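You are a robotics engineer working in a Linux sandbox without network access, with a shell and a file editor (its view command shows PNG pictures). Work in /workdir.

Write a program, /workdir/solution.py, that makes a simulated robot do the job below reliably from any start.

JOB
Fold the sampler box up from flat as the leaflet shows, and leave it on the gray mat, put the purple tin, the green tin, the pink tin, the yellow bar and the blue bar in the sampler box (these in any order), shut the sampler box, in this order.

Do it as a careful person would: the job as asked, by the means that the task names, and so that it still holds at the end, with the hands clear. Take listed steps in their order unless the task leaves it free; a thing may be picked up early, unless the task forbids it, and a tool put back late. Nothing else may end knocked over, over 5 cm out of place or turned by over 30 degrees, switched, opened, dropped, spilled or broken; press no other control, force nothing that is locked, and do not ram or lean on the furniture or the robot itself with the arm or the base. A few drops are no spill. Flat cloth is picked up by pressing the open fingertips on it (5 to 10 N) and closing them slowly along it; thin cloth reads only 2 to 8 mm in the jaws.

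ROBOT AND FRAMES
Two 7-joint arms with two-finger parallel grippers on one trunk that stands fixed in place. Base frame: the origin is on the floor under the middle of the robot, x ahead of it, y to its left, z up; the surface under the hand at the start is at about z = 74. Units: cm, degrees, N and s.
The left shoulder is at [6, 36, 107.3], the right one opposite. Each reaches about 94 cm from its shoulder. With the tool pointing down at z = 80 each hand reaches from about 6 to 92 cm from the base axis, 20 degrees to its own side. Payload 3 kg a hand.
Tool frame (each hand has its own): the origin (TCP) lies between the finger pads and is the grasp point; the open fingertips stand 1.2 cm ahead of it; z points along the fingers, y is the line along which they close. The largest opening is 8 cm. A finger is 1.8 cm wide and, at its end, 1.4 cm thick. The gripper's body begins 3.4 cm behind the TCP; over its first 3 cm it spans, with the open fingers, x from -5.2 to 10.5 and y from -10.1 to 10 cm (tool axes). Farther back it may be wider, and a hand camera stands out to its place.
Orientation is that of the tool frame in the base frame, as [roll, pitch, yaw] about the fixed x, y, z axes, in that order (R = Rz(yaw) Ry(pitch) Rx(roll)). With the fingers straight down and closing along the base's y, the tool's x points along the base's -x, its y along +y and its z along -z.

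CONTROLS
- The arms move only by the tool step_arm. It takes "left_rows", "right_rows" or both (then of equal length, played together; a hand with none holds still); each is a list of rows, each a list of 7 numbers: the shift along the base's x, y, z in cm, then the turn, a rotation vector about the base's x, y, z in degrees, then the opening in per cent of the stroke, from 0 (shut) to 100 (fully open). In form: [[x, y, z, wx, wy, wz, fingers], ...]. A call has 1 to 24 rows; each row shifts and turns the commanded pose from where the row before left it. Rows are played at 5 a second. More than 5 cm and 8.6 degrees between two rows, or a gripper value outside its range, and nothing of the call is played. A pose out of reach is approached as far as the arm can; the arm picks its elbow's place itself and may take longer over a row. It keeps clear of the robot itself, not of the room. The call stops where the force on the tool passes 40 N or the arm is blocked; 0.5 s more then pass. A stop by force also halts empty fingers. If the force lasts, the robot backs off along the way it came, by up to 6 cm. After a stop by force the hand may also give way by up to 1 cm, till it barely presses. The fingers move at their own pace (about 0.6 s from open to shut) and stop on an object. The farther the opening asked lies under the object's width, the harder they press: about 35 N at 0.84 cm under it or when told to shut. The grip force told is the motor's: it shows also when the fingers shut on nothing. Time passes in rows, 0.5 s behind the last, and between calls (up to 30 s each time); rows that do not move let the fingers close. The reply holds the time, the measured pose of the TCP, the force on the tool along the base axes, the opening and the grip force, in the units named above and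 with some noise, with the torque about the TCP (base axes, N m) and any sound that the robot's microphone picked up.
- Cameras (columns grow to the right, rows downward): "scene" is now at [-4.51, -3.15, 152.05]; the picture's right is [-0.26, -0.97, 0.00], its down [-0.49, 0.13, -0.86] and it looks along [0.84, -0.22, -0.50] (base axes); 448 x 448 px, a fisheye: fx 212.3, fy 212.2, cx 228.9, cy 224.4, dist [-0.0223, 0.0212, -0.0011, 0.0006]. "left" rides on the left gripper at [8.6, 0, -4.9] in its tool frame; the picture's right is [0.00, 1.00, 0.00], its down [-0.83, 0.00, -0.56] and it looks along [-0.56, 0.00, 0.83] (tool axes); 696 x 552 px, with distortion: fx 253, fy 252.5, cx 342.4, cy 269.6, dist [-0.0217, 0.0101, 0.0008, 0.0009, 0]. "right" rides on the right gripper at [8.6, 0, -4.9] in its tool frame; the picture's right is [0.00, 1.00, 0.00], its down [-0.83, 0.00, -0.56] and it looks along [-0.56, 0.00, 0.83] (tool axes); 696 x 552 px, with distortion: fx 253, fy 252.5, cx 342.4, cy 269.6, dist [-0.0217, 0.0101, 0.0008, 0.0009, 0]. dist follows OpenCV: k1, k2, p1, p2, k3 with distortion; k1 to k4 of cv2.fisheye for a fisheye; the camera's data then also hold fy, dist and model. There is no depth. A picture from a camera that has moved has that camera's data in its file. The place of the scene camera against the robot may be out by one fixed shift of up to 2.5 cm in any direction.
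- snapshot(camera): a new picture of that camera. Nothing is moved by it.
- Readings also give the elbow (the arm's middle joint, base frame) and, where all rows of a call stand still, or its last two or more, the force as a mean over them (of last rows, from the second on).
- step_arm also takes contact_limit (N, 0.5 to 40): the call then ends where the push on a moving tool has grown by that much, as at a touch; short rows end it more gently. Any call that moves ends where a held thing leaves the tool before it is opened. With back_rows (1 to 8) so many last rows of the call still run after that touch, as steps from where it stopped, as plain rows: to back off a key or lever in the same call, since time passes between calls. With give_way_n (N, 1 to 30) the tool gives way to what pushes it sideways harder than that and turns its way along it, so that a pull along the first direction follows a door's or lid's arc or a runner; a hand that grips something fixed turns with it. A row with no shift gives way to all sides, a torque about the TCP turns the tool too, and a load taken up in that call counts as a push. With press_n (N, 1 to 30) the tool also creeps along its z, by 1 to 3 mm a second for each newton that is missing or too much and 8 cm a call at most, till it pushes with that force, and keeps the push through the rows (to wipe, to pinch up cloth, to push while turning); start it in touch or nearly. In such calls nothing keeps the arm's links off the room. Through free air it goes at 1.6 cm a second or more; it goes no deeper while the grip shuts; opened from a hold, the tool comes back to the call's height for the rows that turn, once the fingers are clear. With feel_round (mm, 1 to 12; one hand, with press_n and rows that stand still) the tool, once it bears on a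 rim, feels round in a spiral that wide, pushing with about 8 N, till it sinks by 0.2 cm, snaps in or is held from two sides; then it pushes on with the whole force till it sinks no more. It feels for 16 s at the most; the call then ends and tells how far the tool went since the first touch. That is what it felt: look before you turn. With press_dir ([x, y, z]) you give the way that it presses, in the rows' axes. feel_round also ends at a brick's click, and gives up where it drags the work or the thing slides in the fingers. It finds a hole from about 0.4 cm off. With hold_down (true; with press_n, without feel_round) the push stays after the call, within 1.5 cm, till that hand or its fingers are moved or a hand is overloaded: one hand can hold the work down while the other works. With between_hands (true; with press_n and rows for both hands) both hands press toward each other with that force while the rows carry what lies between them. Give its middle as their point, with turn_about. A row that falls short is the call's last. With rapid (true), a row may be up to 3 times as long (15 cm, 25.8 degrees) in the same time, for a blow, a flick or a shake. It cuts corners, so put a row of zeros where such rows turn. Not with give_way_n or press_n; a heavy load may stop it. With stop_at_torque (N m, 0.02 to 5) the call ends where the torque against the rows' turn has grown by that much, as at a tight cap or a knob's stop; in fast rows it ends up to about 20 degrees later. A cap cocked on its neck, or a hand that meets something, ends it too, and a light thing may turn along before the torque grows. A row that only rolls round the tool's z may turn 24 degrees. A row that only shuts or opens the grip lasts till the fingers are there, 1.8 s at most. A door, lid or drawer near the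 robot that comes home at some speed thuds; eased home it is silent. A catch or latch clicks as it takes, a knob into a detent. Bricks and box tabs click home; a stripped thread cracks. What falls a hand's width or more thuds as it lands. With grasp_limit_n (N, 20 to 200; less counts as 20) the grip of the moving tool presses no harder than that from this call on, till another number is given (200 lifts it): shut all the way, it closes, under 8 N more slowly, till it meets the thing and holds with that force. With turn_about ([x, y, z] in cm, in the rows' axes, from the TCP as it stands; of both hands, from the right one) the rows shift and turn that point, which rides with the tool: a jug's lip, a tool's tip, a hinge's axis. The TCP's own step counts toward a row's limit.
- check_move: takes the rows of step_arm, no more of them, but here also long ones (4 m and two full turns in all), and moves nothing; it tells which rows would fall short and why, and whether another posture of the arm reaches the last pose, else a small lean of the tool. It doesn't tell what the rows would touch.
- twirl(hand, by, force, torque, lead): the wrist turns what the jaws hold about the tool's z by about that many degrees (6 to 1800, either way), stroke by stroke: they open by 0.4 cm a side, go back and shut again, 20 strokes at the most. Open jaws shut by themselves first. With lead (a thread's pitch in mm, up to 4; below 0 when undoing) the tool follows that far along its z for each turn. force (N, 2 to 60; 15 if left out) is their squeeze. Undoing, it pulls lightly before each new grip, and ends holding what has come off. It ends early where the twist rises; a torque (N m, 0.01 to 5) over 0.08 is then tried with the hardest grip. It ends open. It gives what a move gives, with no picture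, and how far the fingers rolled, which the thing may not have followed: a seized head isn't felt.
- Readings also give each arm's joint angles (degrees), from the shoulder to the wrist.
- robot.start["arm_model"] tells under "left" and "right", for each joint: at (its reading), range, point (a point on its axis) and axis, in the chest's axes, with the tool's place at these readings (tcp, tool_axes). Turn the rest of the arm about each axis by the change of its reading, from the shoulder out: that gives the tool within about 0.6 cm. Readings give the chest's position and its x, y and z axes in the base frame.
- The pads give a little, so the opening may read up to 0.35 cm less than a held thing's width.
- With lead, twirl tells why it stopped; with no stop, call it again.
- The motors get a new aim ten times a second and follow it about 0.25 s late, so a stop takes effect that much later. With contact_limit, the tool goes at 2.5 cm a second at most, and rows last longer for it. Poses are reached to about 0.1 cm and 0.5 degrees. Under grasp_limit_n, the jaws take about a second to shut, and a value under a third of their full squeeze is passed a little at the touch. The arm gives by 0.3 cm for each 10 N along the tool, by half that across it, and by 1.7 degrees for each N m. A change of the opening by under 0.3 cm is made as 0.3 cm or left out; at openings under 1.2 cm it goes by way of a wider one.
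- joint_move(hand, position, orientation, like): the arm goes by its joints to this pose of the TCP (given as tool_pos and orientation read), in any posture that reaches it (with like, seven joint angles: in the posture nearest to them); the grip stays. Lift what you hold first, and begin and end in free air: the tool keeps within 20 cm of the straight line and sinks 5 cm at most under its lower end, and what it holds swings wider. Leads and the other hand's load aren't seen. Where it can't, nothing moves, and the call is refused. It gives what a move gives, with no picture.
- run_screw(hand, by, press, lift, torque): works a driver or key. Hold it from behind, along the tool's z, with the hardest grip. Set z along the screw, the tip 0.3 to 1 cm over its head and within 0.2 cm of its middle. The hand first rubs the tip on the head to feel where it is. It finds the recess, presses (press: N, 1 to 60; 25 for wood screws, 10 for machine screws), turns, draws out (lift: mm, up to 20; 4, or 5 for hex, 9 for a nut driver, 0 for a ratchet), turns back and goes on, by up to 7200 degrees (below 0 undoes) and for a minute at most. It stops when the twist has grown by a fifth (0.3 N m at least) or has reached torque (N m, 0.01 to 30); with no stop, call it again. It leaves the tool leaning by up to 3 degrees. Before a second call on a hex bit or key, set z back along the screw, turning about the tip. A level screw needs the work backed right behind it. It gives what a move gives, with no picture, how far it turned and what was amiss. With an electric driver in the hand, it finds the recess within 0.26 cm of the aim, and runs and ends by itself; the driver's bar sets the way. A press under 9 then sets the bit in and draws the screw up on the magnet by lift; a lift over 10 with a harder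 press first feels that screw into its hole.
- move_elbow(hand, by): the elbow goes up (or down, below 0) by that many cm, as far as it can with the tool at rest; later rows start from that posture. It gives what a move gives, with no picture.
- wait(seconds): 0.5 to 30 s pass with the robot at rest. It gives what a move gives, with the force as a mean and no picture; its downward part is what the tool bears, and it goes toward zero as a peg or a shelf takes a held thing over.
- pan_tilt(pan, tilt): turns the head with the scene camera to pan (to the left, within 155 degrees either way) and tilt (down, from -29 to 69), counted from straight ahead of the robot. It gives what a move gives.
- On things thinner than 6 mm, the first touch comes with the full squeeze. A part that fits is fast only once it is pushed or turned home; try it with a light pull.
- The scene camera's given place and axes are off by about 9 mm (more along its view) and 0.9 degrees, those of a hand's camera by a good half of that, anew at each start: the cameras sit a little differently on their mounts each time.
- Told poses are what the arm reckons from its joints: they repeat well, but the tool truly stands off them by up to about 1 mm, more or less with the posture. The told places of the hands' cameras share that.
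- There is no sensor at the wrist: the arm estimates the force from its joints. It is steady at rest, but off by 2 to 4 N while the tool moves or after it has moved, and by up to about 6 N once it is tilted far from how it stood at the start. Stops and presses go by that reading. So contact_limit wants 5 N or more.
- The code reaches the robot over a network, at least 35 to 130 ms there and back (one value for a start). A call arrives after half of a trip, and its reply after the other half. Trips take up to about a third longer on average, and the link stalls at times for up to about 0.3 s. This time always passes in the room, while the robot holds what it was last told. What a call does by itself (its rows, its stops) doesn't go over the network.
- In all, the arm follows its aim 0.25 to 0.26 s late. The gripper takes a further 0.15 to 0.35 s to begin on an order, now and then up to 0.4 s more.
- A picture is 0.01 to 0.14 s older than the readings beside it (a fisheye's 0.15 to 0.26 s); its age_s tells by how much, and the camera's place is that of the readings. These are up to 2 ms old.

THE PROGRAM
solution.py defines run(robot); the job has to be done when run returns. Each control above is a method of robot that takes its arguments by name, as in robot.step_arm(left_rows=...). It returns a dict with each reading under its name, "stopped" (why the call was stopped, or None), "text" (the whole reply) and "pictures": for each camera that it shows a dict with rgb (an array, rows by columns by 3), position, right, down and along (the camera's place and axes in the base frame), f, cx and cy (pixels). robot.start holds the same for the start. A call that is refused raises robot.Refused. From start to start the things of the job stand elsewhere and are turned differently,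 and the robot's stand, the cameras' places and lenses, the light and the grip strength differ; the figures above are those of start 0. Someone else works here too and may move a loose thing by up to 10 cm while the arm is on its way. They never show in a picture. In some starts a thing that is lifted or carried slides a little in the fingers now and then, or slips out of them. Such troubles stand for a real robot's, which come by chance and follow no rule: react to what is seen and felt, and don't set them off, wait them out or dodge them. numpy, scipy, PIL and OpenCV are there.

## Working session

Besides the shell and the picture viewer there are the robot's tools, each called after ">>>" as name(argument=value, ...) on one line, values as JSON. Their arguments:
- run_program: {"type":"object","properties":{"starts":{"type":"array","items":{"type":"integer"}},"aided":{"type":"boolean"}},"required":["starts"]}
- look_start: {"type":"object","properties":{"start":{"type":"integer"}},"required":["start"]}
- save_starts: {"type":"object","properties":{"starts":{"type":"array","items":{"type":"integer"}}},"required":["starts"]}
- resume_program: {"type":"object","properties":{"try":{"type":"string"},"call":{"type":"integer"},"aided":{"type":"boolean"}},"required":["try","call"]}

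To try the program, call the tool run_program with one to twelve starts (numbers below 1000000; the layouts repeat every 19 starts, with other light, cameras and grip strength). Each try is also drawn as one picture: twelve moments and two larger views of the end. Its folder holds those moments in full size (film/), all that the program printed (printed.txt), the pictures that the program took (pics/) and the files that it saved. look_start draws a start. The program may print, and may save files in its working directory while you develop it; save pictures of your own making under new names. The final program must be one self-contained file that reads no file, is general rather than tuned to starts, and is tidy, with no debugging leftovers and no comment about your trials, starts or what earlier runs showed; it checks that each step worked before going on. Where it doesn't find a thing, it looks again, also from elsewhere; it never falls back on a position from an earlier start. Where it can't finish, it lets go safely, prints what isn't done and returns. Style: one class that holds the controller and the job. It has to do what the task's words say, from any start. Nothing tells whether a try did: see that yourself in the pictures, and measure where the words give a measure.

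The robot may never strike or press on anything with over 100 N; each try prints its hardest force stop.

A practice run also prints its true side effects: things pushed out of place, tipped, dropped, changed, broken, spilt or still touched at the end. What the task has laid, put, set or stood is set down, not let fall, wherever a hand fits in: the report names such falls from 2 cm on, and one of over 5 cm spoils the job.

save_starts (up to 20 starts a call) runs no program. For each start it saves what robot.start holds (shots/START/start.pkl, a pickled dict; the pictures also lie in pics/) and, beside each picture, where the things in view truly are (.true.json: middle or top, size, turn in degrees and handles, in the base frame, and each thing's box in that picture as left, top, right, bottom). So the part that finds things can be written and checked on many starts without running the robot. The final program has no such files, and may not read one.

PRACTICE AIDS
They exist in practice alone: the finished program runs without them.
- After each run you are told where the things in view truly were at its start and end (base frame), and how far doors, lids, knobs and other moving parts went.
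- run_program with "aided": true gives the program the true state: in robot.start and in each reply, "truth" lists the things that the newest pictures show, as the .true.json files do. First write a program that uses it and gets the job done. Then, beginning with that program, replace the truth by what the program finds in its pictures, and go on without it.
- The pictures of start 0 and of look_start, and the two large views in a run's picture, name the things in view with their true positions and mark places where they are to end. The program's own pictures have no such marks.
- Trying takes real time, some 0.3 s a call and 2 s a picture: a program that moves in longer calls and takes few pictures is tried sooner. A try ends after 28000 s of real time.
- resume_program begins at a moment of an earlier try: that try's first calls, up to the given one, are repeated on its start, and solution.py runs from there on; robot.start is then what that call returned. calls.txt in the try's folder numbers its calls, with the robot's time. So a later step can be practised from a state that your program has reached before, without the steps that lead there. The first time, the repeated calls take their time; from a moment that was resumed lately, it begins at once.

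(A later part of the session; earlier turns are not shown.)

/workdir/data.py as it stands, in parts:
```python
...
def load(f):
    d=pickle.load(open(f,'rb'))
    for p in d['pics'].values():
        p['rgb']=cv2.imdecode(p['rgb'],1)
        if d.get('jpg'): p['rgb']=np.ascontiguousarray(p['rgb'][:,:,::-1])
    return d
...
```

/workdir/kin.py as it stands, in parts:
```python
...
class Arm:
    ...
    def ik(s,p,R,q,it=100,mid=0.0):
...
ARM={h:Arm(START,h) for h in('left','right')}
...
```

>>> resume_program(try="059_start65", call=271, aided=true)

```text
start 65: the program ran to its end; ended at 1263 s after 542 calls; force stops 0; side effects: sample tin0 was dropped, not set down; purple tin was let fall 7 cm into its place; picture: runs/067_start65/film.png
truly, at the start (base frame, cm): sampler box middle [58.5, -7.8, 74.2], turned 173.0 degrees; gray mat top [57.1, -6.0, 74.0], turned -90.0 degrees; purple tin middle [58.8, 23.8, 75.9], turned -125.0 degrees; sampler box inside top [58.5, -7.9, 74.3], turned 173.0 degrees; green tin middle [51.4, 28.9, 75.9], turned -125.0 degrees; pink tin middle [44.1, 34.1, 75.9], turned -125.0 degrees; yellow bar middle [59.9, 32.3, 75.9], turned -125.0 degrees; blue bar middle [51.7, 38.0, 75.9], turned -125.0 degrees; cream prep board middle [53.6, 32.0, 74.5], turned -125.0 degrees; sampler box right side middle [46.8, -6.5, 74.2], turned to -0.0 degrees (shut 90.0, open 0.0); sampler box right front ear middle [48.0, 3.7, 74.2], turned to -0.0 degrees (shut 90.0, open 0.0); sampler box right back ear middle [45.7, -16.5, 74.2], turned to 0.0 degrees (shut 90.0, open 0.0); sampler box front wall middle [59.6, 2.3, 74.2], turned to -0.0 degrees (shut 90.0, open 0.0); sampler box wall top middle [60.0,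 5.2, 74.2], turned to -0.0 degrees (shut 90.0, open 0.0); sampler box back wall middle [57.3, -17.9, 74.2], turned to -0.0 degrees (shut 90.0, open 0.0); sampler box inner wall middle [60.3, 8.1, 74.2], turned to -0.0 degrees (shut 90.0, open 0.0)
truly, at the end (base frame, cm): sampler box middle [58.4, -9.1, 74.2], turned -178.0 degrees; gray mat top [57.1, -6.0, 74.0], turned -90.0 degrees; purple tin middle [54.4, 3.9, 74.9], turned -54.0 degrees; sampler box inside top [58.4, -9.2, 74.3], turned -178.0 degrees; green tin middle [55.2, -13.5, 75.2], turned 38.0 degrees; pink tin middle [65.0, -13.1, 75.2], turned 62.0 degrees; yellow bar middle [53.1, -7.6, 75.2], turned -88.0 degrees; blue bar middle [63.4, -7.3, 75.2], turned 92.0 degrees; sampler box lid flap middle [59.3, -33.4, 86.2], turned to 61.1 degrees (shut 90.0, open 0.0); sampler box right lid wing middle [50.5, -26.9, 82.4], turned to 94.2 degrees (shut 90.0, open 0.0); sampler box lid middle [59.1, -27.3, 80.4], turned to -0.2 degrees (shut 90.0, open 0.0); sampler box left lid wing middle [67.6, -26.3, 82.4], turned to 93.7 degrees (shut 90.0, open 0.0); cream prep board middle [53.6, 32.0, 74.5], turned -125.0 degrees; sampler box back wall middle [58.7, -18.9, 75.5], turned to 30.6 degrees (shut 90.0, open 0.0); sampler box right back ear middle [52.3, -16.2, 76.8], turned to 96.7 degrees (shut 90.0, open 0.0); guest towel middle [74.6, -55.3, 75.9], its own corners [[69.0, -44.4, 74.3], [67.4, -58.2, 75.9], [63.6, -66.2, 74.7], [76.4, -45.6, 79.0]], 33% lying open
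truly, parts that move: sampler box right side turns from 90 (shut) to 0 (open) degrees: -0 at the start, -0 to 89.2 on the way, 89.2 at the end; sampler box right front ear turns from 90 (shut) to 0 (open) degrees: -0 at the start, -0 to 89.6 on the way, 89.6 at the end; sampler box right back ear turns from 90 (shut) to 0 (open) degrees: 0 at the start, 0 to 97.1 on the way, 96.7 at the end; sampler box front wall turns from 90 (shut) to 0 (open) degrees: -0 at the start, -0 to 89.5 on the way, 89.5 at the end; sampler box wall top turns from 90 (shut) to 0 (open) degrees: -0 at the start, -0 to 88.3 on the way, 88.3 at the end; sampler box back wall turns from 90 (shut) to 0 (open) degrees: -0 at the start, -0 to 31.4 on the way, 30.6 at the end; sampler box inner wall turns from 90 (shut) to 0 (open) degrees: -0 at the start, -0 to 90.9 on the way, 90.9 at the end; sampler box lid flap turns from 90 (shut) to 0 (open) degrees: 61.2 at the start, 61.1 to 61.2 on the way, 61.1 at the end
pack the green tin: dropped
again: pack the green tin t=466 #19
again: pack the green tin t=494 #32
again: pack the green tin t=509 #42
pack the green tin: dropped
again: pack the green tin t=575 #83
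pack the pink tin: dropped
again: pack the pink tin t=636 #122
pack the pink tin: dropped
again: pack the pink tin t=697 #161
pack the yellow bar: dropped
again: pack the yellow bar t=753 #203
again: pack the yellow bar t=775 #216
pack the yellow bar: dropped
again: pack the yellow bar t=836 #259
pack the blue bar: dropped
again: pack the blue bar t=896 #300
again: pack the blue bar t=926 #313
again: pack the blue bar t=974 #342
again: pack the blue bar t=1004 #355
pack the blue bar: dropped
again: pack the blue bar t=1031 #377
again: pack the blue bar t=1054 #390
again: pack the blue bar t=1072 #400
pack the purple tin: dropped
again: pack the purple tin t=1130 #441
again: pack the purple tin t=1148 #451
pack the purple tin: a pose is out of reach
again: pack the purple tin t=1158 #460
pack the purple tin: a pose is out of reach
again: pack the purple tin t=1169 #469
pack the purple tin: a pose is out of reach
again: pack the purple tin t=1180 #478
pack the purple tin: a pose is out of reach
again: pack the purple tin t=1192 #487
pack the purple tin: a pose is out of reach
again: pack the purple tin t=1203 #496
pack the purple tin: a pose is out of reach
again: pack the purple tin t=1216 #505
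pack the purple tin: a pose is out of reach
again: pack the purple tin t=1228 #514
pack the purple tin: a pose is out of reach
again: pack the purple tin t=1239 #523
pack the purple tin: a pose is out of reach
again: pack the purple tin t=1250 #532
pack the purple tin: a pose is out of reach
FAILED purple tin it did not work in 12 tries
```

```bash
cd /workdir && grep -v "^  look\|^done\|^  review\|elbows" runs/067_start65/trace.txt | cut -c1-200 | head -170
```

```text
== pack the green tin t=440 #0
  spot L1 green tin x1 misfit 0.02 at [  5.3 -38.4   0.6] err [ 0.1   0.05 -0.36] tilt 0/0
  spot L3 green tin x2 misfit 0.04 at [  5.4 -38.3   1. ] err [ 0.03 -0.05  0.03] tilt 0/0
  take [1.5 4.2 6.6] tilt 0
  holds {'width': np.float64(4.2), 'below': np.float64(0.5)} 4.12
  DROPPED wall [ 3.6 -9.4  8. ] tilt 10 -> [  4.8 -11.6   2.2] tilt 90
>> pack the green tin: dropped
>> again: pack the green tin t=466 #19
  spot L6 green tin x1 misfit 0.03 at [  5.  -11.6  -0.6] err [-0.26  0.09 -0.6 ] tilt 84/90
  spot L8 green tin x2 misfit 0.12 at [  4.9 -11.6   0.2] err [-0.13  0.09  0.16] tilt 89/90
  take [62.7  1.9  4.3] tilt 89
  holds {'width': np.float64(1.9), 'below': np.float64(1.0), 'aside': array([  0, -16])} 1.8
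>> again: pack the green tin t=494 #32
  spot L9 green tin x1 misfit 0.03 at [ -0.1 -17.3  -0.7] err [ 0.02 -0.01 -0.61] tilt 82/90
  spot L11 green tin x2 misfit 0.03 at [ -0.2 -17.3  -0.1] err [ 0.19 -0.08 -0.09] tilt 86/90
  stroke [  2.5 -17.2   3.2] 1 [-4.  -0.1  0.8] tip
  MOVED green tin [ 1.3 -0.2 -1.3] tilt 0 t=505
>> again: pack the green tin t=509 #42
  spot L12 green tin x1 misfit 0.01 at [ -1.3 -17.1   0.6] err [-0.06 -0.04  0.64] tilt 0/0
  spot L14 green tin x2 misfit 0.03 at [ -1.3 -17.    0. ] err [-0.06 -0.06  0.09] tilt 0/0
  take [5.2 4.3 6.7] tilt 0
  holds {'width': np.float64(4.3), 'below': np.float64(1.1)} 4.1
  spot L16 green tin x1 misfit 0.12 at [ 1.3 -1.3  6.9] err [-0.06 -0.07 -0.09] tilt 0/1
  spot L18 green tin x1 misfit 0.02 at [3.4 4.5 0.2] err [-0.1  -0.1  -0.02] tilt 0/0
== pack the green tin t=540 #62
  spot L19 green tin x1 None None
  spot L20 green tin x1 misfit 0.04 at [3.4 4.5 0.6] err [-0.11 -0.06  0.34] tilt 0/0
  spot L22 green tin x2 misfit 0.05 at [3.3 4.5 0.5] err [-0.01 -0.05  0.24] tilt 0/0
  take [85.2  4.2  5.4] tilt 0
  holds {'width': np.float64(4.2), 'below': np.float64(0.7)} 4.1
  DROPPED wall [-1.6 -8.7  8. ] tilt -0 -> [ -2.2 -10.1   0.9] tilt 0
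>> pack the green tin: dropped
>> again: pack the green tin t=575 #83
  spot L25 green tin x1 misfit 0.02 at [ -2.1 -10.1   0.6] err [-0.09 -0.14  0.63] tilt 0/0
  spot L27 green tin x2 misfit 0.05 at [ -2.1 -10.2   0.1] err [-0.07 -0.01  0.18] tilt 0/0
  take [90.   4.3  6.7] tilt 0
  holds {'width': np.float64(4.3), 'below': np.float64(1.0)} 4.08
  spot L29 green tin x1 misfit 0.11 at [ 1.2 -1.6  6.8] err [-0.03 -0.02 -0.  ] tilt 0/1
  spot L31 green tin x1 misfit 0.02 at [3.4 4.6 0.2] err [-0.04 -0.18 -0.02] tilt 0/0
== pack the pink tin t=609 #103
  spot L32 pink tin x1 misfit 0.02 at [ 12.8 -43.6   0.6] err [-0.14  0.07 -0.35] tilt 0/0
  spot L34 pink tin x2 misfit 0.04 at [ 12.6 -43.5   1. ] err [ 0.   -0.08  0.  ] tilt 0/0
  take [-7.3  4.2  6.6] tilt 0
  holds {'width': np.float64(4.2), 'below': np.float64(0.5)} 4.12
  DROPPED box [ 2.8 -1.4  8. ] tilt -14 -> [ 3.1 -3.4  1.2] tilt 0
>> pack the pink tin: dropped
>> again: pack the pink tin t=636 #122
  spot L37 pink tin x1 misfit 0.02 at [ 3.2 -3.5  0.6] err [-0.05 -0.04  0.33] tilt 0/0
  spot L39 pink tin x2 misfit 0.08 at [ 3.3 -3.6  0.7] err [-0.11  0.03  0.43] tilt 0/0
  take [-69.6   4.3   5.8] tilt 0
  holds {'width': np.float64(4.3), 'below': np.float64(0.5)} 4.15
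  spot L41 pink tin x1 misfit 0.12 at [-1.4 -1.6  6.5] err [-0.01  0.16  0.09] tilt 0/0
  spot L43 pink tin x1 misfit 0.02 at [-3.4  4.5  0.2] err [-0.01 -0.11 -0.01] tilt 0/0
== pack the pink tin t=663 #142
  spot L44 pink tin x1 misfit 0.09 at [-3.3  4.3  0.6] err [-0.08  0.1   0.32] tilt 0/0
  spot L46 pink tin x2 misfit 0.05 at [-3.4  4.4  0.4] err [-0.03 -0.01  0.12] tilt 0/0
  take [79.5  4.2  5.3] tilt 0
  holds {'width': np.float64(4.2), 'below': np.float64(0.8)} 4.1
  DROPPED wall [ 0.2 -8.7  8. ] tilt 13 -> [  3.3 -10.    0.9] tilt 180
>> pack the pink tin: dropped
>> again: pack the pink tin t=697 #161
  spot L49 pink tin x1 misfit 0.02 at [  3.2 -10.    0.6] err [ 0.08 -0.19  0.63] tilt 0/180
  spot L51 pink tin x2 misfit 0.03 at [  3.3 -10.1  -0. ] err [-0.02 -0.02  0.01] tilt 0/180
  take [-79.6   4.    6.4] tilt 0
  holds {'width': np.float64(4.0), 'below': np.float64(1.2)} 4.08
  spot L53 pink tin x1 misfit 0.10 at [-1.5 -1.3  4.4] err [ 0.09 -0.22 -1.92] tilt 28/180
  spot L55 pink tin x1 misfit 0.02 at [-3.2  4.3  0.2] err [-0.08 -0.06 -0.01] tilt 0/180
== pack the yellow bar t=724 #181
  spot L56 yellow bar x1 misfit 0.03 at [ -3.3 -41.3   0.6] err [ 0.17  0.07 -0.36] tilt 0/0
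  spot L58 yellow bar x2 misfit 0.02 at [ -3.1 -41.1   1.1] err [-0.06 -0.07  0.12] tilt 0/0
  take [-37.    3.6   6. ] tilt 0
  holds {'width': np.float64(3.6), 'below': np.float64(0.5)} 3.55
  DROPPED wall [ 2.6 -7.6  8. ] tilt -9 -> [  4.3 -10.9   0.9] tilt 0
>> pack the yellow bar: dropped
>> again: pack the yellow bar t=753 #203
  spot L63 yellow bar x1 misfit 0.05 at [  4.3 -10.2  -0.3] err [-0.   -0.71  1.  ] tilt 79/0
  spot L65 yellow bar x2 misfit 0.02 at [  4.3 -10.8   0.1] err [-0.01 -0.13  0.13] tilt 0/0
  take [-86.    5.2   7.6] tilt 0
  holds {'width': np.float64(5.2), 'below': np.float64(1.1), 'aside': array([  0, -16])} 5.15
>> again: pack the yellow bar t=775 #216
  spot L66 yellow bar x1 misfit 0.02 at [  0.  -16.    0.6] err [-0.06 -0.02  0.63] tilt 0/0
  spot L68 yellow bar x2 misfit 0.01 at [  0.1 -16.    0.2] err [-0.11 -0.07  0.25] tilt 0/0
  take [0.1 3.6 6. ] tilt 0
  holds {'width': np.float64(3.6), 'below': np.float64(0.9)} 3.55
  spot L70 yellow bar x1 misfit 0.02 at [ 2.2 -1.6  6.9] err [-0.04 -0.1   0.1 ] tilt 0/0
  spot L72 yellow bar x1 misfit 0.02 at [ 5.3 -1.4  0.2] err [-0.17 -0.04 -0.01] tilt 0/0
== pack the yellow bar t=804 #235
  spot L73 yellow bar x1 misfit 0.40 at [ 4.6 -1.3  0.6] err [ 0.5  -0.11  0.32] tilt 0/0
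  spot L74 yellow bar x1 misfit 0.02 at [ 5.3 -1.4  0.6] err [-0.16 -0.06  0.34] tilt 0/0
  spot L76 yellow bar x2 misfit 0.05 at [ 5.2 -1.4  0.5] err [-0.08 -0.04  0.28] tilt 0/0
  take [0.1 3.6 4.7] tilt 0
  holds {'width': np.float64(3.6), 'below': np.float64(0.6)} 3.55
  DROPPED wall [ -1.8 -11.    8. ] tilt -4 -> [ -1.5 -13.9   0.9] tilt 0
>> pack the yellow bar: dropped
>> again: pack the yellow bar t=836 #259
  spot L81 yellow bar x1 misfit 0.12 at [ -1.5 -13.6   0.6] err [-0.12 -0.46  0.63] tilt 0/0
  spot L83 yellow bar x2 misfit 0.02 at [ -1.6 -13.9   0.1] err [ 0.01 -0.11  0.13] tilt 0/0
  take [7.1 3.6 6. ] tilt 0
  holds {'width': np.float64(3.6), 'below': np.float64(1.1)} 3.55
  spot L85 yellow bar x1 misfit 0.01 at [ 2.1 -1.3  6.9] err [ 0.03 -0.04  0.  ] tilt 0/0
  spot L87 yellow bar x1 misfit 0.02 at [ 5.3 -1.5  0.2] err [-0.04 -0.07 -0.01] tilt 0/0
== pack the blue bar t=866 #278
  spot L88 blue bar x1 misfit 0.03 at [  4.9 -47.4   0.6] err [ 0.01  0.21 -0.36] tilt 0/0
  spot L90 blue bar x2 misfit 0.01 at [  4.9 -47.1   1. ] err [ 0.03 -0.08  0.  ] tilt 0/0
  take [-37.1   3.6   6. ] tilt 0
  holds {'width': np.float64(3.6), 'below': np.float64(0.5)} 3.55
  DROPPED wall [ 3.2 -8.9  8. ] tilt 0 -> [  4.8 -11.4   0.9] tilt 0
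>> pack the blue bar: dropped
>> again: pack the blue bar t=896 #300
  spot L95 blue bar x1 misfit 0.02 at [  4.8 -11.4   0.6] err [-0.12 -0.09  0.63] tilt 0/0
  spot L97 blue bar x2 misfit 0.15 at [  4.8 -11.5   0.4] err [-0.09 -0.04  0.41] tilt 0/0
  take [83.2  5.2  7.6] tilt 0
  holds {'width': np.float64(5.2), 'below': np.float64(0.8), 'aside': array([  0, -16])} 5.1
  STOP t=924 #312 stopped in row 14 (left hand): the force on the tool changed by as much as was asked; the commanded pose now lies on the row's line, as far along as t
  at stop t=924 #312 q6=16| L -0.1 -16.0 1.2 F 1 0 0 g5.1 | R 5.6 31.7 33.8 F -1 -0 -2 g8.0 | box -0.1 0.0 y-0 
>> again: pack the blue bar t=926 #313
  spot L98 blue bar x1 misfit 0.01 at [  0.  -15.9   0.6] err [-0.03 -0.04  0.63] tilt 0/0
  spot L100 blue bar x2 misfit 0.01 at [  0.  -15.8   0.2] err [-0.02 -0.06  0.19] tilt 0/0
  take [-0.5  3.6  6. ] tilt 0
  holds {'width': np.float64(3.6), 'below': np.float64(1.0)} 3.52
  spot L102 blue bar x1 misfit 0.02 at [-2.1 -1.4  6.8] err [-0.03 -0.12  0.07] tilt 0/0
  spot L104 blue bar x1 misfit 0.02 at [-5.3 -1.4  0.2] err [ 0.01 -0.07 -0.02] tilt 0/0
== pack the blue bar t=954 #332
  spot L105 blue bar x1 misfit 0.08 at [-5.5 -0.5 -0.6] err [ 0.21 -1.02  0.05] tilt 44/0
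  spot L107 blue bar x2 misfit 0.03 at [-5.4 -1.4  0.3] err [ 0.08 -0.07  0.09] tilt 0/0
  stroke [-5.4 -1.4  1.9] 0 [ 2.9 -1.7  0. ] drag
  STOP t=969 #340 stopped in row 18 (left hand): the force on the tool changed by as much as was asked; the commanded pose now lies on the row's line, as far along as t
  at stop t=969 #340 q6=46| L -5.5 -1.4 2.1 F 1 1 1 g0.0 | R 5.6 31.8 33.8 F -1 -1 -3 g8.0 | box -0.1 0.1 y-0 
  MOVED blue bar [-2.8  1.4  0. ] tilt 0 t=969
>> again: pack the blue bar t=974 #342
  spot L108 blue bar x1 misfit 0.01 at [-2.5 -3.   0.6] err [-0.02 -0.11  0.33] tilt 0/0
  spot L110 blue bar x2 misfit 0.02 at [-2.5 -3.1  0.3] err [ 0.07 -0.    0.01] tilt 0/0
  take [89.7  5.2  7.1] tilt 0
  holds {'width': np.float64(5.2), 'below': np.float64(0.9), 'aside': array([  0, -16])} 5.15
>> again: pack the blue bar t=1004 #355
  spot L111 blue bar x1 misfit 0.01 at [ -0.1 -15.8   0.6] err [-0.08 -0.11  0.63] tilt 0/0
  spot L113 blue bar x2 misfit 0.01 at [ -0.1 -15.8   0.1] err [-0.09 -0.09  0.18] tilt 0/0
  take [-0.2  3.6  6. ] tilt 0
  holds {'width': np.float64(3.6), 'below': np.float64(1.0)} 3.55
  DROPPED wall [-2.3 -6.8  8. ] tilt 1 -> [-4.3 -9.4  1.8] tilt 90
>> pack the blue bar: dropped
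>> again: pack the blue bar t=1031 #377
  spot L118 blue bar x1 misfit 0.01 at [-4.3 -9.2  0.2] err [-0.09 -0.1   0.29] tilt 88/90
  spot L120 blue bar x2 misfit 0.02 at [-4.3 -9.2  0.1] err [-0.06 -0.03  0.2 ] tilt 89/90
  take [-89.4   5.2   7.6] tilt 89
  holds {'width': np.float64(5.2), 'below': np.float64(1.0), 'aside': array([  0, -16])} 5.2
>> again: pack the blue bar t=1054 #390
  spot L121 blue bar x1 misfit 0.01 at [  0.2 -16.    0.2] err [-0.17 -0.07  0.42] tilt 88/90
  spot L123 blue bar x2 misfit 0.01 at [  0.  -16.    0.1] err [0.  0.  0.1] tilt 90/90
  stroke [  0.  -13.3   2.7] -90 [ 0.  -4.   0.8] tip
  MOVED blue bar [-0.2  3.5 -0.9] tilt 180 t=1068
>> again: pack the blue bar t=1072 #400
  spot L124 blue bar x1 misfit 0.01 at [  0.1 -19.4   0.6] err [-0.03 -0.1   0.63] tilt 0/180
  spot L126 blue bar x2 misfit 0.02 at [  0.  -19.5   0. ] err [ 0.08 -0.    0.05] tilt 0/180
  take [0.2 3.6 6. ] tilt 0
  holds {'width': np.float64(3.6), 'below': np.float64(0.5)} 3.55
  spot L128 blue bar x1 misfit 0.02 at [-2.2 -1.5  7. ] err [ 0.14 -0.06 -0.05] tilt 0/179
  spot L130 blue bar x1 misfit 0.02 at [-5.2 -1.4  0.2] err [ 0.09 -0.07 -0.02] tilt 0/180
== pack the purple tin t=1100 #419
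  spot L131 purple tin x1 misfit 0.29 at [ -1.4 -32.7   0.6] err [-0.37 -0.06 -0.36] tilt 0/0
  spot L133 purple tin x2 misfit 0.04 at [ -1.7 -32.7   1. ] err [ 0.01 -0.1   0.02] tilt 0/0
  take [0.2 4.2 6.6] tilt 0
  holds {'width': np.float64(4.2), 'below': np.float64(0.5)} 4.12
  DROPPED wall [ -0.6 -10.5   8. ] tilt 16 -> [  3.4 -13.    0.9] tilt 180
>> pack the purple tin: dropped
>> again: pack the purple tin t=1130 #441
  spot L138 purple tin x1 misfit 0.02 at [-3.2  4.2  0.6] err [  7.28 -16.89   0.64] tilt 0/180
  spot L140 purple tin x2 misfit 0.03 at [-3.4  4.4  0.1] err [  7.44 -17.12   0.14] tilt 0/180
  stroke [-3.4  4.4  1.6] 0 [-3.3  0.   0. ] drag
  STOP t=1144 #449 stopped in row 19 (left hand): the force on the tool changed by as much as was asked; the commanded pose now lies on the row's line, as far along as t
```

```bash
cd /workdir && grep -n "" runs/067_start65/trace.txt | sed -n '/t=1130/,/t=1180/p' | cut -c1-330
```

```text
199:>> again: pack the purple tin t=1130 #441
200:  spot L138 purple tin x1 misfit 0.02 at [-3.2  4.2  0.6] err [  7.28 -16.89   0.64] tilt 0/180
201:  spot L140 purple tin x2 misfit 0.03 at [-3.4  4.4  0.1] err [  7.44 -17.12   0.14] tilt 0/180
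202:  stroke [-3.4  4.4  1.6] 0 [-3.3  0.   0. ] drag
203:  STOP t=1144 #449 stopped in row 19 (left hand): the force on the tool changed by as much as was asked; the commanded pose now lies on the row's line, as far along as t
204:  at stop t=1144 #449 q6=22| L -3.3 4.5 2.1 F 0 1 0 g0.0 | R 5.6 31.8 33.9 F 1 -0 -2 g8.0 | box -0.1 0.2 y-0 
205:  MOVED pink tin [3.2 0.1 0. ] tilt 180 t=1144
206:>> again: pack the purple tin t=1148 #451
207:  NOTE left hand out of reach, approached as far as the arm can: row 8 (row 8: the arm is stretched; short by 0.7 cm and 4.0 degrees)
208:>> pack the purple tin: a pose is out of reach
209:  review  L144 142:0.95 153:0.57 359:0.94 at 58.3 -8.9 182.4 err -0.08 0.18 0.3 
210:>> again: pack the purple tin t=1158 #460
211:  NOTE left hand out of reach, approached as far as the arm can: row 14 (row 14: the arm is stretched; short by 3.9 cm and 0.0 degrees)
212:>> pack the purple tin: a pose is out of reach
213:  review  L148 140:0.94 150:0.57 360:0.92 at 58.3 -9.0 182.4 err -0.09 0.14 0.3 
214:>> again: pack the purple tin t=1169 #469
215:  NOTE left hand out of reach, approached as far as the arm can: row 14 (row 14: the arm is stretched; short by 3.7 cm and 0.0 degrees)
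216:>> pack the purple tin: a pose is out of reach
217:  review  L152 142:0.95 152:0.57 358:0.92 at 58.3 -9.0 182.4 err -0.06 0.12 0.2 
218:>> again: pack the purple tin t=1180 #478
```

```bash
cd /workdir && cat kin.py | head -50; python3 - <<'E'
import json,glob,pickle,numpy as np
for n in range(19):
    f=glob.glob(f'shots/{n}/pics/*scene.true.json') or glob.glob(f'shots/{n}/**/*.true.json',recursive=True)
    T={}
    for g in glob.glob(f'shots/{n}/**/*.true.json',recursive=True):
        d=json.load(open(g))
        for t in (d if isinstance(d,list) else d.get('things',d)): T[t['name']]=t
    m=T['gray mat']; c=m.get('top',m.get('centre'))
    out=np.clip(58.5,c[0]-6,c[0]+3); p=np.array([out+3.3,c[1]-3-4.2])
    print(n,c[:2],'slot dist %.1f'%np.linalg.norm(p-(6,36)), 'items', [round(float(np.linalg.norm(np.array(T[k]['centre'][:2])-(6,36)))) for k in T if ' tin' in k or ' bar' in k], [k for k in T if 'sampler' not in k and ' tin' not in k and ' bar' not in k and k!='gray mat'])
E
ls runs | tr '\n' ' '
```

```text
import numpy as np, pickle
from scipy.spatial.transform import Rotation as Rot
def rot(a,t):
    K=np.array([[0,-a[2],a[1]],[a[2],0,-a[0]],[-a[1],a[0],0]]); return np.eye(3)+np.sin(t)*K+(1-np.cos(t))*K@K
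class Arm:
    def __init__(s,start,h):
        m=start['arm_model'][h]; c=np.array(start['chest position'])
        s.q0=np.array(m['at']); s.rng=np.array(m['range']); s.pt=np.array(m['point'])+c
        s.ax=np.array(m['axis']); s.ax/=np.linalg.norm(s.ax,axis=1)[:,None]; s.tcp=np.array(m['tcp'])+c; s.R0=np.array(m['tool_axes']).T
    def fk(s,q):
        R=np.eye(3); t=np.zeros(3); P=[];A=[]
        for i in range(7):
            p=R@s.pt[i]+t; a=R@s.ax[i]; P.append(p); A.append(a)
            Q=rot(a,np.radians(q[i]-s.q0[i])); R=Q@R; t=Q@(t-p)+p
        return R@s.tcp+t,R@s.R0,np.array(P),np.array(A)
    def ik(s,p,R,q,it=100,mid=0.0):
        q=np.array(q,float); c=s.rng.mean(1); w=(s.rng[:,1]-s.rng[:,0])/2
        for k in range(it):
            p0,R0,P,A=s.fk(q); e=np.r_[p-p0,20*Rot.from_matrix(R@R0.T).as_rotvec()]
            J=np.vstack([np.cross(A,p0-P).T,20*A.T])
            Ji=J.T@np.linalg.inv(J@J.T+1.0*np.eye(6)); d=Ji@e
            if mid and k<it-10: u=(q-c)/w; d+=(np.eye(7)-np.linalg.pinv(J)@J)@(-mid*u**5/(w/100))
            d*=min(1,0.2/np.abs(d).max()+1e-12); q=np.clip(q+np.degrees(d),s.rng[:,0],s.rng[:,1])
            if not mid and np.linalg.norm(e)<0.02: break
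        return q,np.linalg.norm(e)
    def margin(s,q): return np.minimum(q-s.rng[:,0],s.rng[:,1]-q)
START=pickle.load(open('/workdir/shots/0/start.pkl','rb'))
ARM={h:Arm(START,h) for h in('left','right')}
if __name__=='__main__':
    np.set_printoptions(precision=2,suppress=True)
    for h,q in(('left',[22.3, 51.2, 11.5, 93.9, 30.4, 28.7, 86.6]),('right',[16.1, 37.6, 4.4, 73.9, 8.6, 100.7, 19.4])):
        p,R,P,A=ARM[h].fk(q); print(p,Rot.from_matrix(R).as_euler('xyz',degrees=True),P[3],ARM[h].rng.T)
0 [62.1, -11.0] slot dist 77.8 items [55, 60, 66, 51, 58] ['cream prep board', 'box leaflet']
1 [62.1, -11.0] slot dist 77.8 items [72, 67, 63, 64, 58] ['box leaflet', 'cream prep board']
2 [62.1, -1.0] slot dist 71.2 items [68, 61, 54, 61, 52] ['box leaflet']
3 [52.1, -6.0] slot dist 71.9 items [58, 55, 54, 64, 62] ['box leaflet', 'cream prep board']
4 [52.1, -1.0] slot dist 68.6 items [45, 52, 59, 53, 60] ['cream prep board']
5 [62.1, -11.0] slot dist 77.8 items [57, 66, 75, 60, 70] []
6 [62.1, -6.0] slot dist 74.4 items [62, 62, 64, 70, 71] ['cream prep board']
7 [62.1, -11.0] slot dist 77.8 items [60, 51, 42, 57, 47] ['cream prep board']
8 [57.1, -6.0] slot dist 74.4 items [54, 46, 38, 54, 46] ['cream prep board']
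9 [62.1, -11.0] slot dist 77.8 items [62, 59, 57, 54, 51] ['cream prep board']
10 [62.1, -11.0] slot dist 77.8 items [58, 66, 74, 66, 74] []
11 [52.1, -11.0] slot dist 75.4 items [46, 38, 31, 47, 40] ['cream prep board']
12 [67.1, -1.0] slot dist 73.2 items [57, 63, 70, 65, 72] []
13 [52.1, -11.0] slot dist 75.4 items [51, 60, 69, 54, 63] ['box leaflet', 'cream prep board']
14 [57.1, -6.0] slot dist 74.4 items [49, 58, 67, 52, 62] []
15 [57.1, -11.0] slot dist 77.8 items [58, 49, 40, 55, 46] ['cream prep board', 'box leaflet']
16 [67.1, -6.0] slot dist 76.4 items [68, 67, 66, 60, 59] []
17 [57.1, -11.0] slot dist 77.8 items [50, 56, 62, 58, 65] []
18 [62.1, -11.0] slot dist 77.8 items [51, 52, 55, 44, 46] ['cream prep board']
002_start0 003_start8 004_start8 005_start8 006_start8 007_start8 008_start8 009_start8 010_start8 011_start8 012_start8 013_start8 014_start8 015_start8 016_start8 017_start8 018_start8 019_start8 020_start8 021_start8 022_start8 023_start8 024_start8 025_start8 026_start8 027_start8 028_start8 029_start8 030_start8 031_start8 032_start8 033_start8 034_start8 035_start8 036_start8 037_start8 038_start8 039_start8 040_start8 041_start8 042_start8 043_start8 044_start8 045_start8 046_start0 046_start11 046_start16 047_start16 048_start16 049_start16 050_start16 051_start16 052_start16 053_start16 054_start19 055_start21 055_start22 055_start23 055_start24 055_start25 055_start26 055_start27 055_start30 056_start20 056_start42 056_start45 056_start49 057_start42 057_start50 057_start51 057_start52 057_start53 057_start54 058_start50 059_start55 059_start56 059_start57 059_start59 059_start60 059_start62 059_start63 059_start65 060_start65 061_start65 062_start1 062_start12 062_start2 062_start3 062_start5 062_start8 063_start2 063_start3 063_start8 064_start2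 065_start3 066_start8 067_start65 
```

```bash
cd /workdir && python3 - <<'E'
from kin import *
a=ARM['left']
for z in (76.5,83,88,97):
    for yaw in (180,90):
        R=Rot.from_euler('xyz',[180,0,yaw],degrees=True).as_matrix()
        q=a.q0.copy(); last=None
        for r in np.arange(60,90,.5):
            p=np.array([6+r*np.cos(np.radians(-43)),36+r*np.sin(np.radians(-43)),z])
            q,e=a.ik(p,R,q,300)
            if e<.1: last=r; ql=q.copy()
        print(z,yaw,last,ql.round())
E
grep -l "out of reach" runs/05[5-9]*/trace.txt runs/06*/trace.txt
```

```text
76.5 180 80.0 [ 40.  82.  11.  30. -12.  69.  45.]
76.5 90 80.0 [ 39.  83.  14.  29. -15.  69. -44.]
83 180 80.5 [ 38.  75.  13.  34. -14.  72.  46.]
83 90 80.5 [ 38.  75.  14.  33. -14.  72. -44.]
88 180 80.5 [ 38.  70.  15.  35. -14.  76.  47.]
88 90 80.5 [ 38.  70.  14.  35. -14.  76. -44.]
97 180 80.0 [ 40.  67.  11.  27. -10.  86.  45.]
97 90 80.0 [ 41.  67.   6.  27.  -6.  86. -46.]
runs/056_start42/trace.txt
runs/057_start51/trace.txt
runs/062_start1/trace.txt
runs/062_start12/trace.txt
runs/067_start65/trace.txt
```

```bash
cd /workdir && for r in 056_start42 057_start51 062_start1 062_start12; do echo -- $r; grep -B4 -m2 "out of reach" runs/$r/trace.txt | cut -c1-220; done; for r in runs/05[5-9]*; do echo $r $(grep -A0 "  look" $r/trace.txt | sed -n '/at /p' | tail -12 | head -1 | grep -o "at [-0-9. ]*"); done
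```

```text
-- 056_start42
done t=220 #148 q6=16| L -0.1 -12.0 14.0 F -0 1 1 g5.0 | R -0.2 22.1 14.0 F -1 -0 1 g3.0 | box -0.1 0.1 y0 nFE=95 nS=81
== fold the near back ear t=220 #148
  look L69 175:0.86 at 54.5 -3.8 180.5 err -0.07 0.25 -0.3 
  look L70 70:0.94 at 54.3 -3.9 180.2 err 0.04 0.23 -0.3 nFE 87:98
  NOTE right hand out of reach, approached as far as the arm can: row 1 (row 1: the arm would meet the other arm; short by 0.7 cm and 0.0 degrees)
>> fold the near back ear: a pose is out of reach
-- 057_start51
floor 0.020 t=268 #172 q6=17| L 5.8 -20.9 0.6 F 3 1 -0 g0.0 | R 0.3 6.8 0.6 F 2 1 18 g0.0 | box -0.0 -0.0 y-1 fS=88 fBE=96 nS=88
one t=274 #174 q6=18| L 5.8 -20.8 0.6 F 1 1 1 g0.0 | R 0.3 6.9 0.6 F 0 2 18 g0.0 | box -0.1 0.1 y0 WT=5 IW=9
two t=281 #176 q6=18| L 5.8 -14.3 8.2 F 2 -1 2 g0.0 | R 0.3 6.9 0.6 F -0 2 18 g0.0 | box -0.1 0.1 y0 FW=39 WT=17 IW=23
  look L67 42:0.88 at 54.4 -13.8 181.5 err -0.02 -0.03 -0.2 
  NOTE left hand out of reach, approached as far as the arm can: row 2 (row 2: the arm would meet the other arm; short by 0.6 cm and 3.0 degrees)
>> fold the front: a pose is out of reach
-- 062_start1
  spot L18 green tin x1 misfit 0.01 at [  1.8 -16.8   0.6] err [-0.21 -0.05  0.34] tilt 0/0
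  spot L20 green tin x2 misfit 0.03 at [  1.8 -16.8   0.4] err [-0.21 -0.07  0.1 ] tilt 0/0
  take [-0.6  4.2  6.6] tilt 0
  holds {'width': np.float64(4.2), 'below': np.float64(0.8)} 4.09
  NOTE left hand out of reach, approached as far as the arm can: row 15 (row 15: the arm is stretched; short by 0.4 cm and 7.0 degrees)
-- 062_start12
  spot L23 pink tin x2 misfit 0.03 at [  1.6 -16.8   0.3] err [-0.07 -0.14  0.03] tilt 0/0
  take [-0.9  4.3  6.7] tilt 0
  holds {'width': np.float64(4.3), 'below': np.float64(0.9)} 4.14
  MOVED pink tin [-0.1  1.5 -6.3] tilt 0 t=130
  NOTE left hand out of reach, approached as far as the arm can: row 6 (row 6: the arm is stretched; short by 4.0 cm and 0.0 degrees)
runs/055_start21 at 63.7 -1.6 172.4
runs/055_start22 at 52.2 -12.9 181.0
runs/055_start23 at 51.1 -7.1 152.5
runs/055_start24 at 56.4 -6.4 205.2
runs/055_start25 at 60.6 -8.0 153.4
runs/055_start26 at 57.3 -8.0 199.5
runs/055_start27 at 58.5 -7.7 173.5
runs/055_start30 at 50.0 -8.4 168.7
runs/056_start20 at 56.9 -13.7 177.5
runs/056_start42 at 46.2 -4.2 174.9
runs/056_start45 at 55.8 -13.0 181.5
runs/056_start49 at 55.2 -13.7 180.0
runs/057_start42 at 54.8 -3.7 181.8
runs/057_start50 at 60.7 -4.2 176.8
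runs/057_start51 at 55.9 -12.9 180.4
runs/057_start52 at 56.0 -8.1 181.1
runs/057_start53 at 56.0 -13.0 182.7
runs/057_start54 at 60.1 -7.9 180.5
runs/058_start50 at 61.5 -7.7 177.9
runs/059_start55 at 58.4 -13.6 181.8
runs/059_start56 at 58.0 -13.9 180.2
runs/059_start57 at 58.4 -13.4 180.1
runs/059_start59 at 58.5 -3.7 181.3
runs/059_start60 at 54.5 -8.0 181.5
runs/059_start62 at 57.7 -13.6 180.5
runs/059_start63 at 58.0 -9.0 181.4
runs/059_start65 at 58.2 -9.4 182.8
```

```bash
cd /workdir; grep "MOVED" runs/05[4-9]*/trace.txt | grep -v "tilt 1[0-9]" | cut -c1-140 | head -40
```

```text
runs/054_start19/trace.txt:  MOVED sampler box [ 0.  -0.3 -1.9] tilt 1 t=399
runs/054_start19/trace.txt:  MOVED purple tin [-1.9 -5.   0. ] tilt 0 t=473
runs/055_start22/trace.txt:  MOVED pink tin [ 4.1 -4.7  0. ] tilt 0 t=131
runs/055_start26/trace.txt:  MOVED pink tin [6.1 0.9 0. ] tilt 0 t=175
runs/056_start20/trace.txt:  MOVED sampler box [-0.2 -0.6 -1.8] tilt 1 t=427
runs/056_start45/trace.txt:  MOVED sampler box [ 0.1 -0.5 -1.9] tilt 1 t=420
runs/056_start45/trace.txt:  MOVED blue bar [-4.1 -4.2  0. ] tilt 0 t=538
runs/056_start49/trace.txt:  MOVED sampler box [ 0.1 -0.3 -1.8] tilt 1 t=441
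runs/057_start42/trace.txt:  MOVED sampler box [ 0.2 -0.4 -1.9] tilt 1 t=476
runs/057_start51/trace.txt:  MOVED sampler box [ 0.3 -4.7  0. ] tilt 0 t=283
runs/057_start51/trace.txt:  MOVED sampler box [ 0.1 -0.4 -1.9] tilt 1 t=510
runs/057_start52/trace.txt:  MOVED sampler box [ 0.1 -0.5 -1.9] tilt 1 t=420
runs/057_start53/trace.txt:  MOVED sampler box [ 0.1 -0.4 -1.8] tilt 1 t=442
runs/057_start54/trace.txt:  MOVED sampler box [ 0.1 -0.4 -1.9] tilt 1 t=413
runs/059_start55/trace.txt:  MOVED sampler box [ 0.  -0.5 -1.8] tilt 1 t=418
runs/059_start56/trace.txt:  MOVED sampler box [ 0.1 -0.4 -1.8] tilt 1 t=411
runs/059_start57/trace.txt:  MOVED sampler box [ 0.1 -0.5 -1.9] tilt 1 t=415
runs/059_start59/trace.txt:  MOVED sampler box [ 0.1 -0.5 -1.8] tilt 1 t=430
runs/059_start59/trace.txt:  MOVED green tin [1.  2.9 0. ] tilt 0 t=453
runs/059_start59/trace.txt:  MOVED green tin [0.5 1.5 0. ] tilt 0 t=454
runs/059_start60/trace.txt:  MOVED sampler box [ 0.  -0.4 -1.7] tilt 1 t=414
runs/059_start62/trace.txt:  MOVED sampler box [ 0.1 -0.3 -1.9] tilt 1 t=429
runs/059_start63/trace.txt:  MOVED sampler box [ 0.  -0.3 -2. ] tilt 1 t=438
runs/059_start65/trace.txt:  MOVED sampler box [ 0.  -0.4 -1.9] tilt 1 t=426
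```

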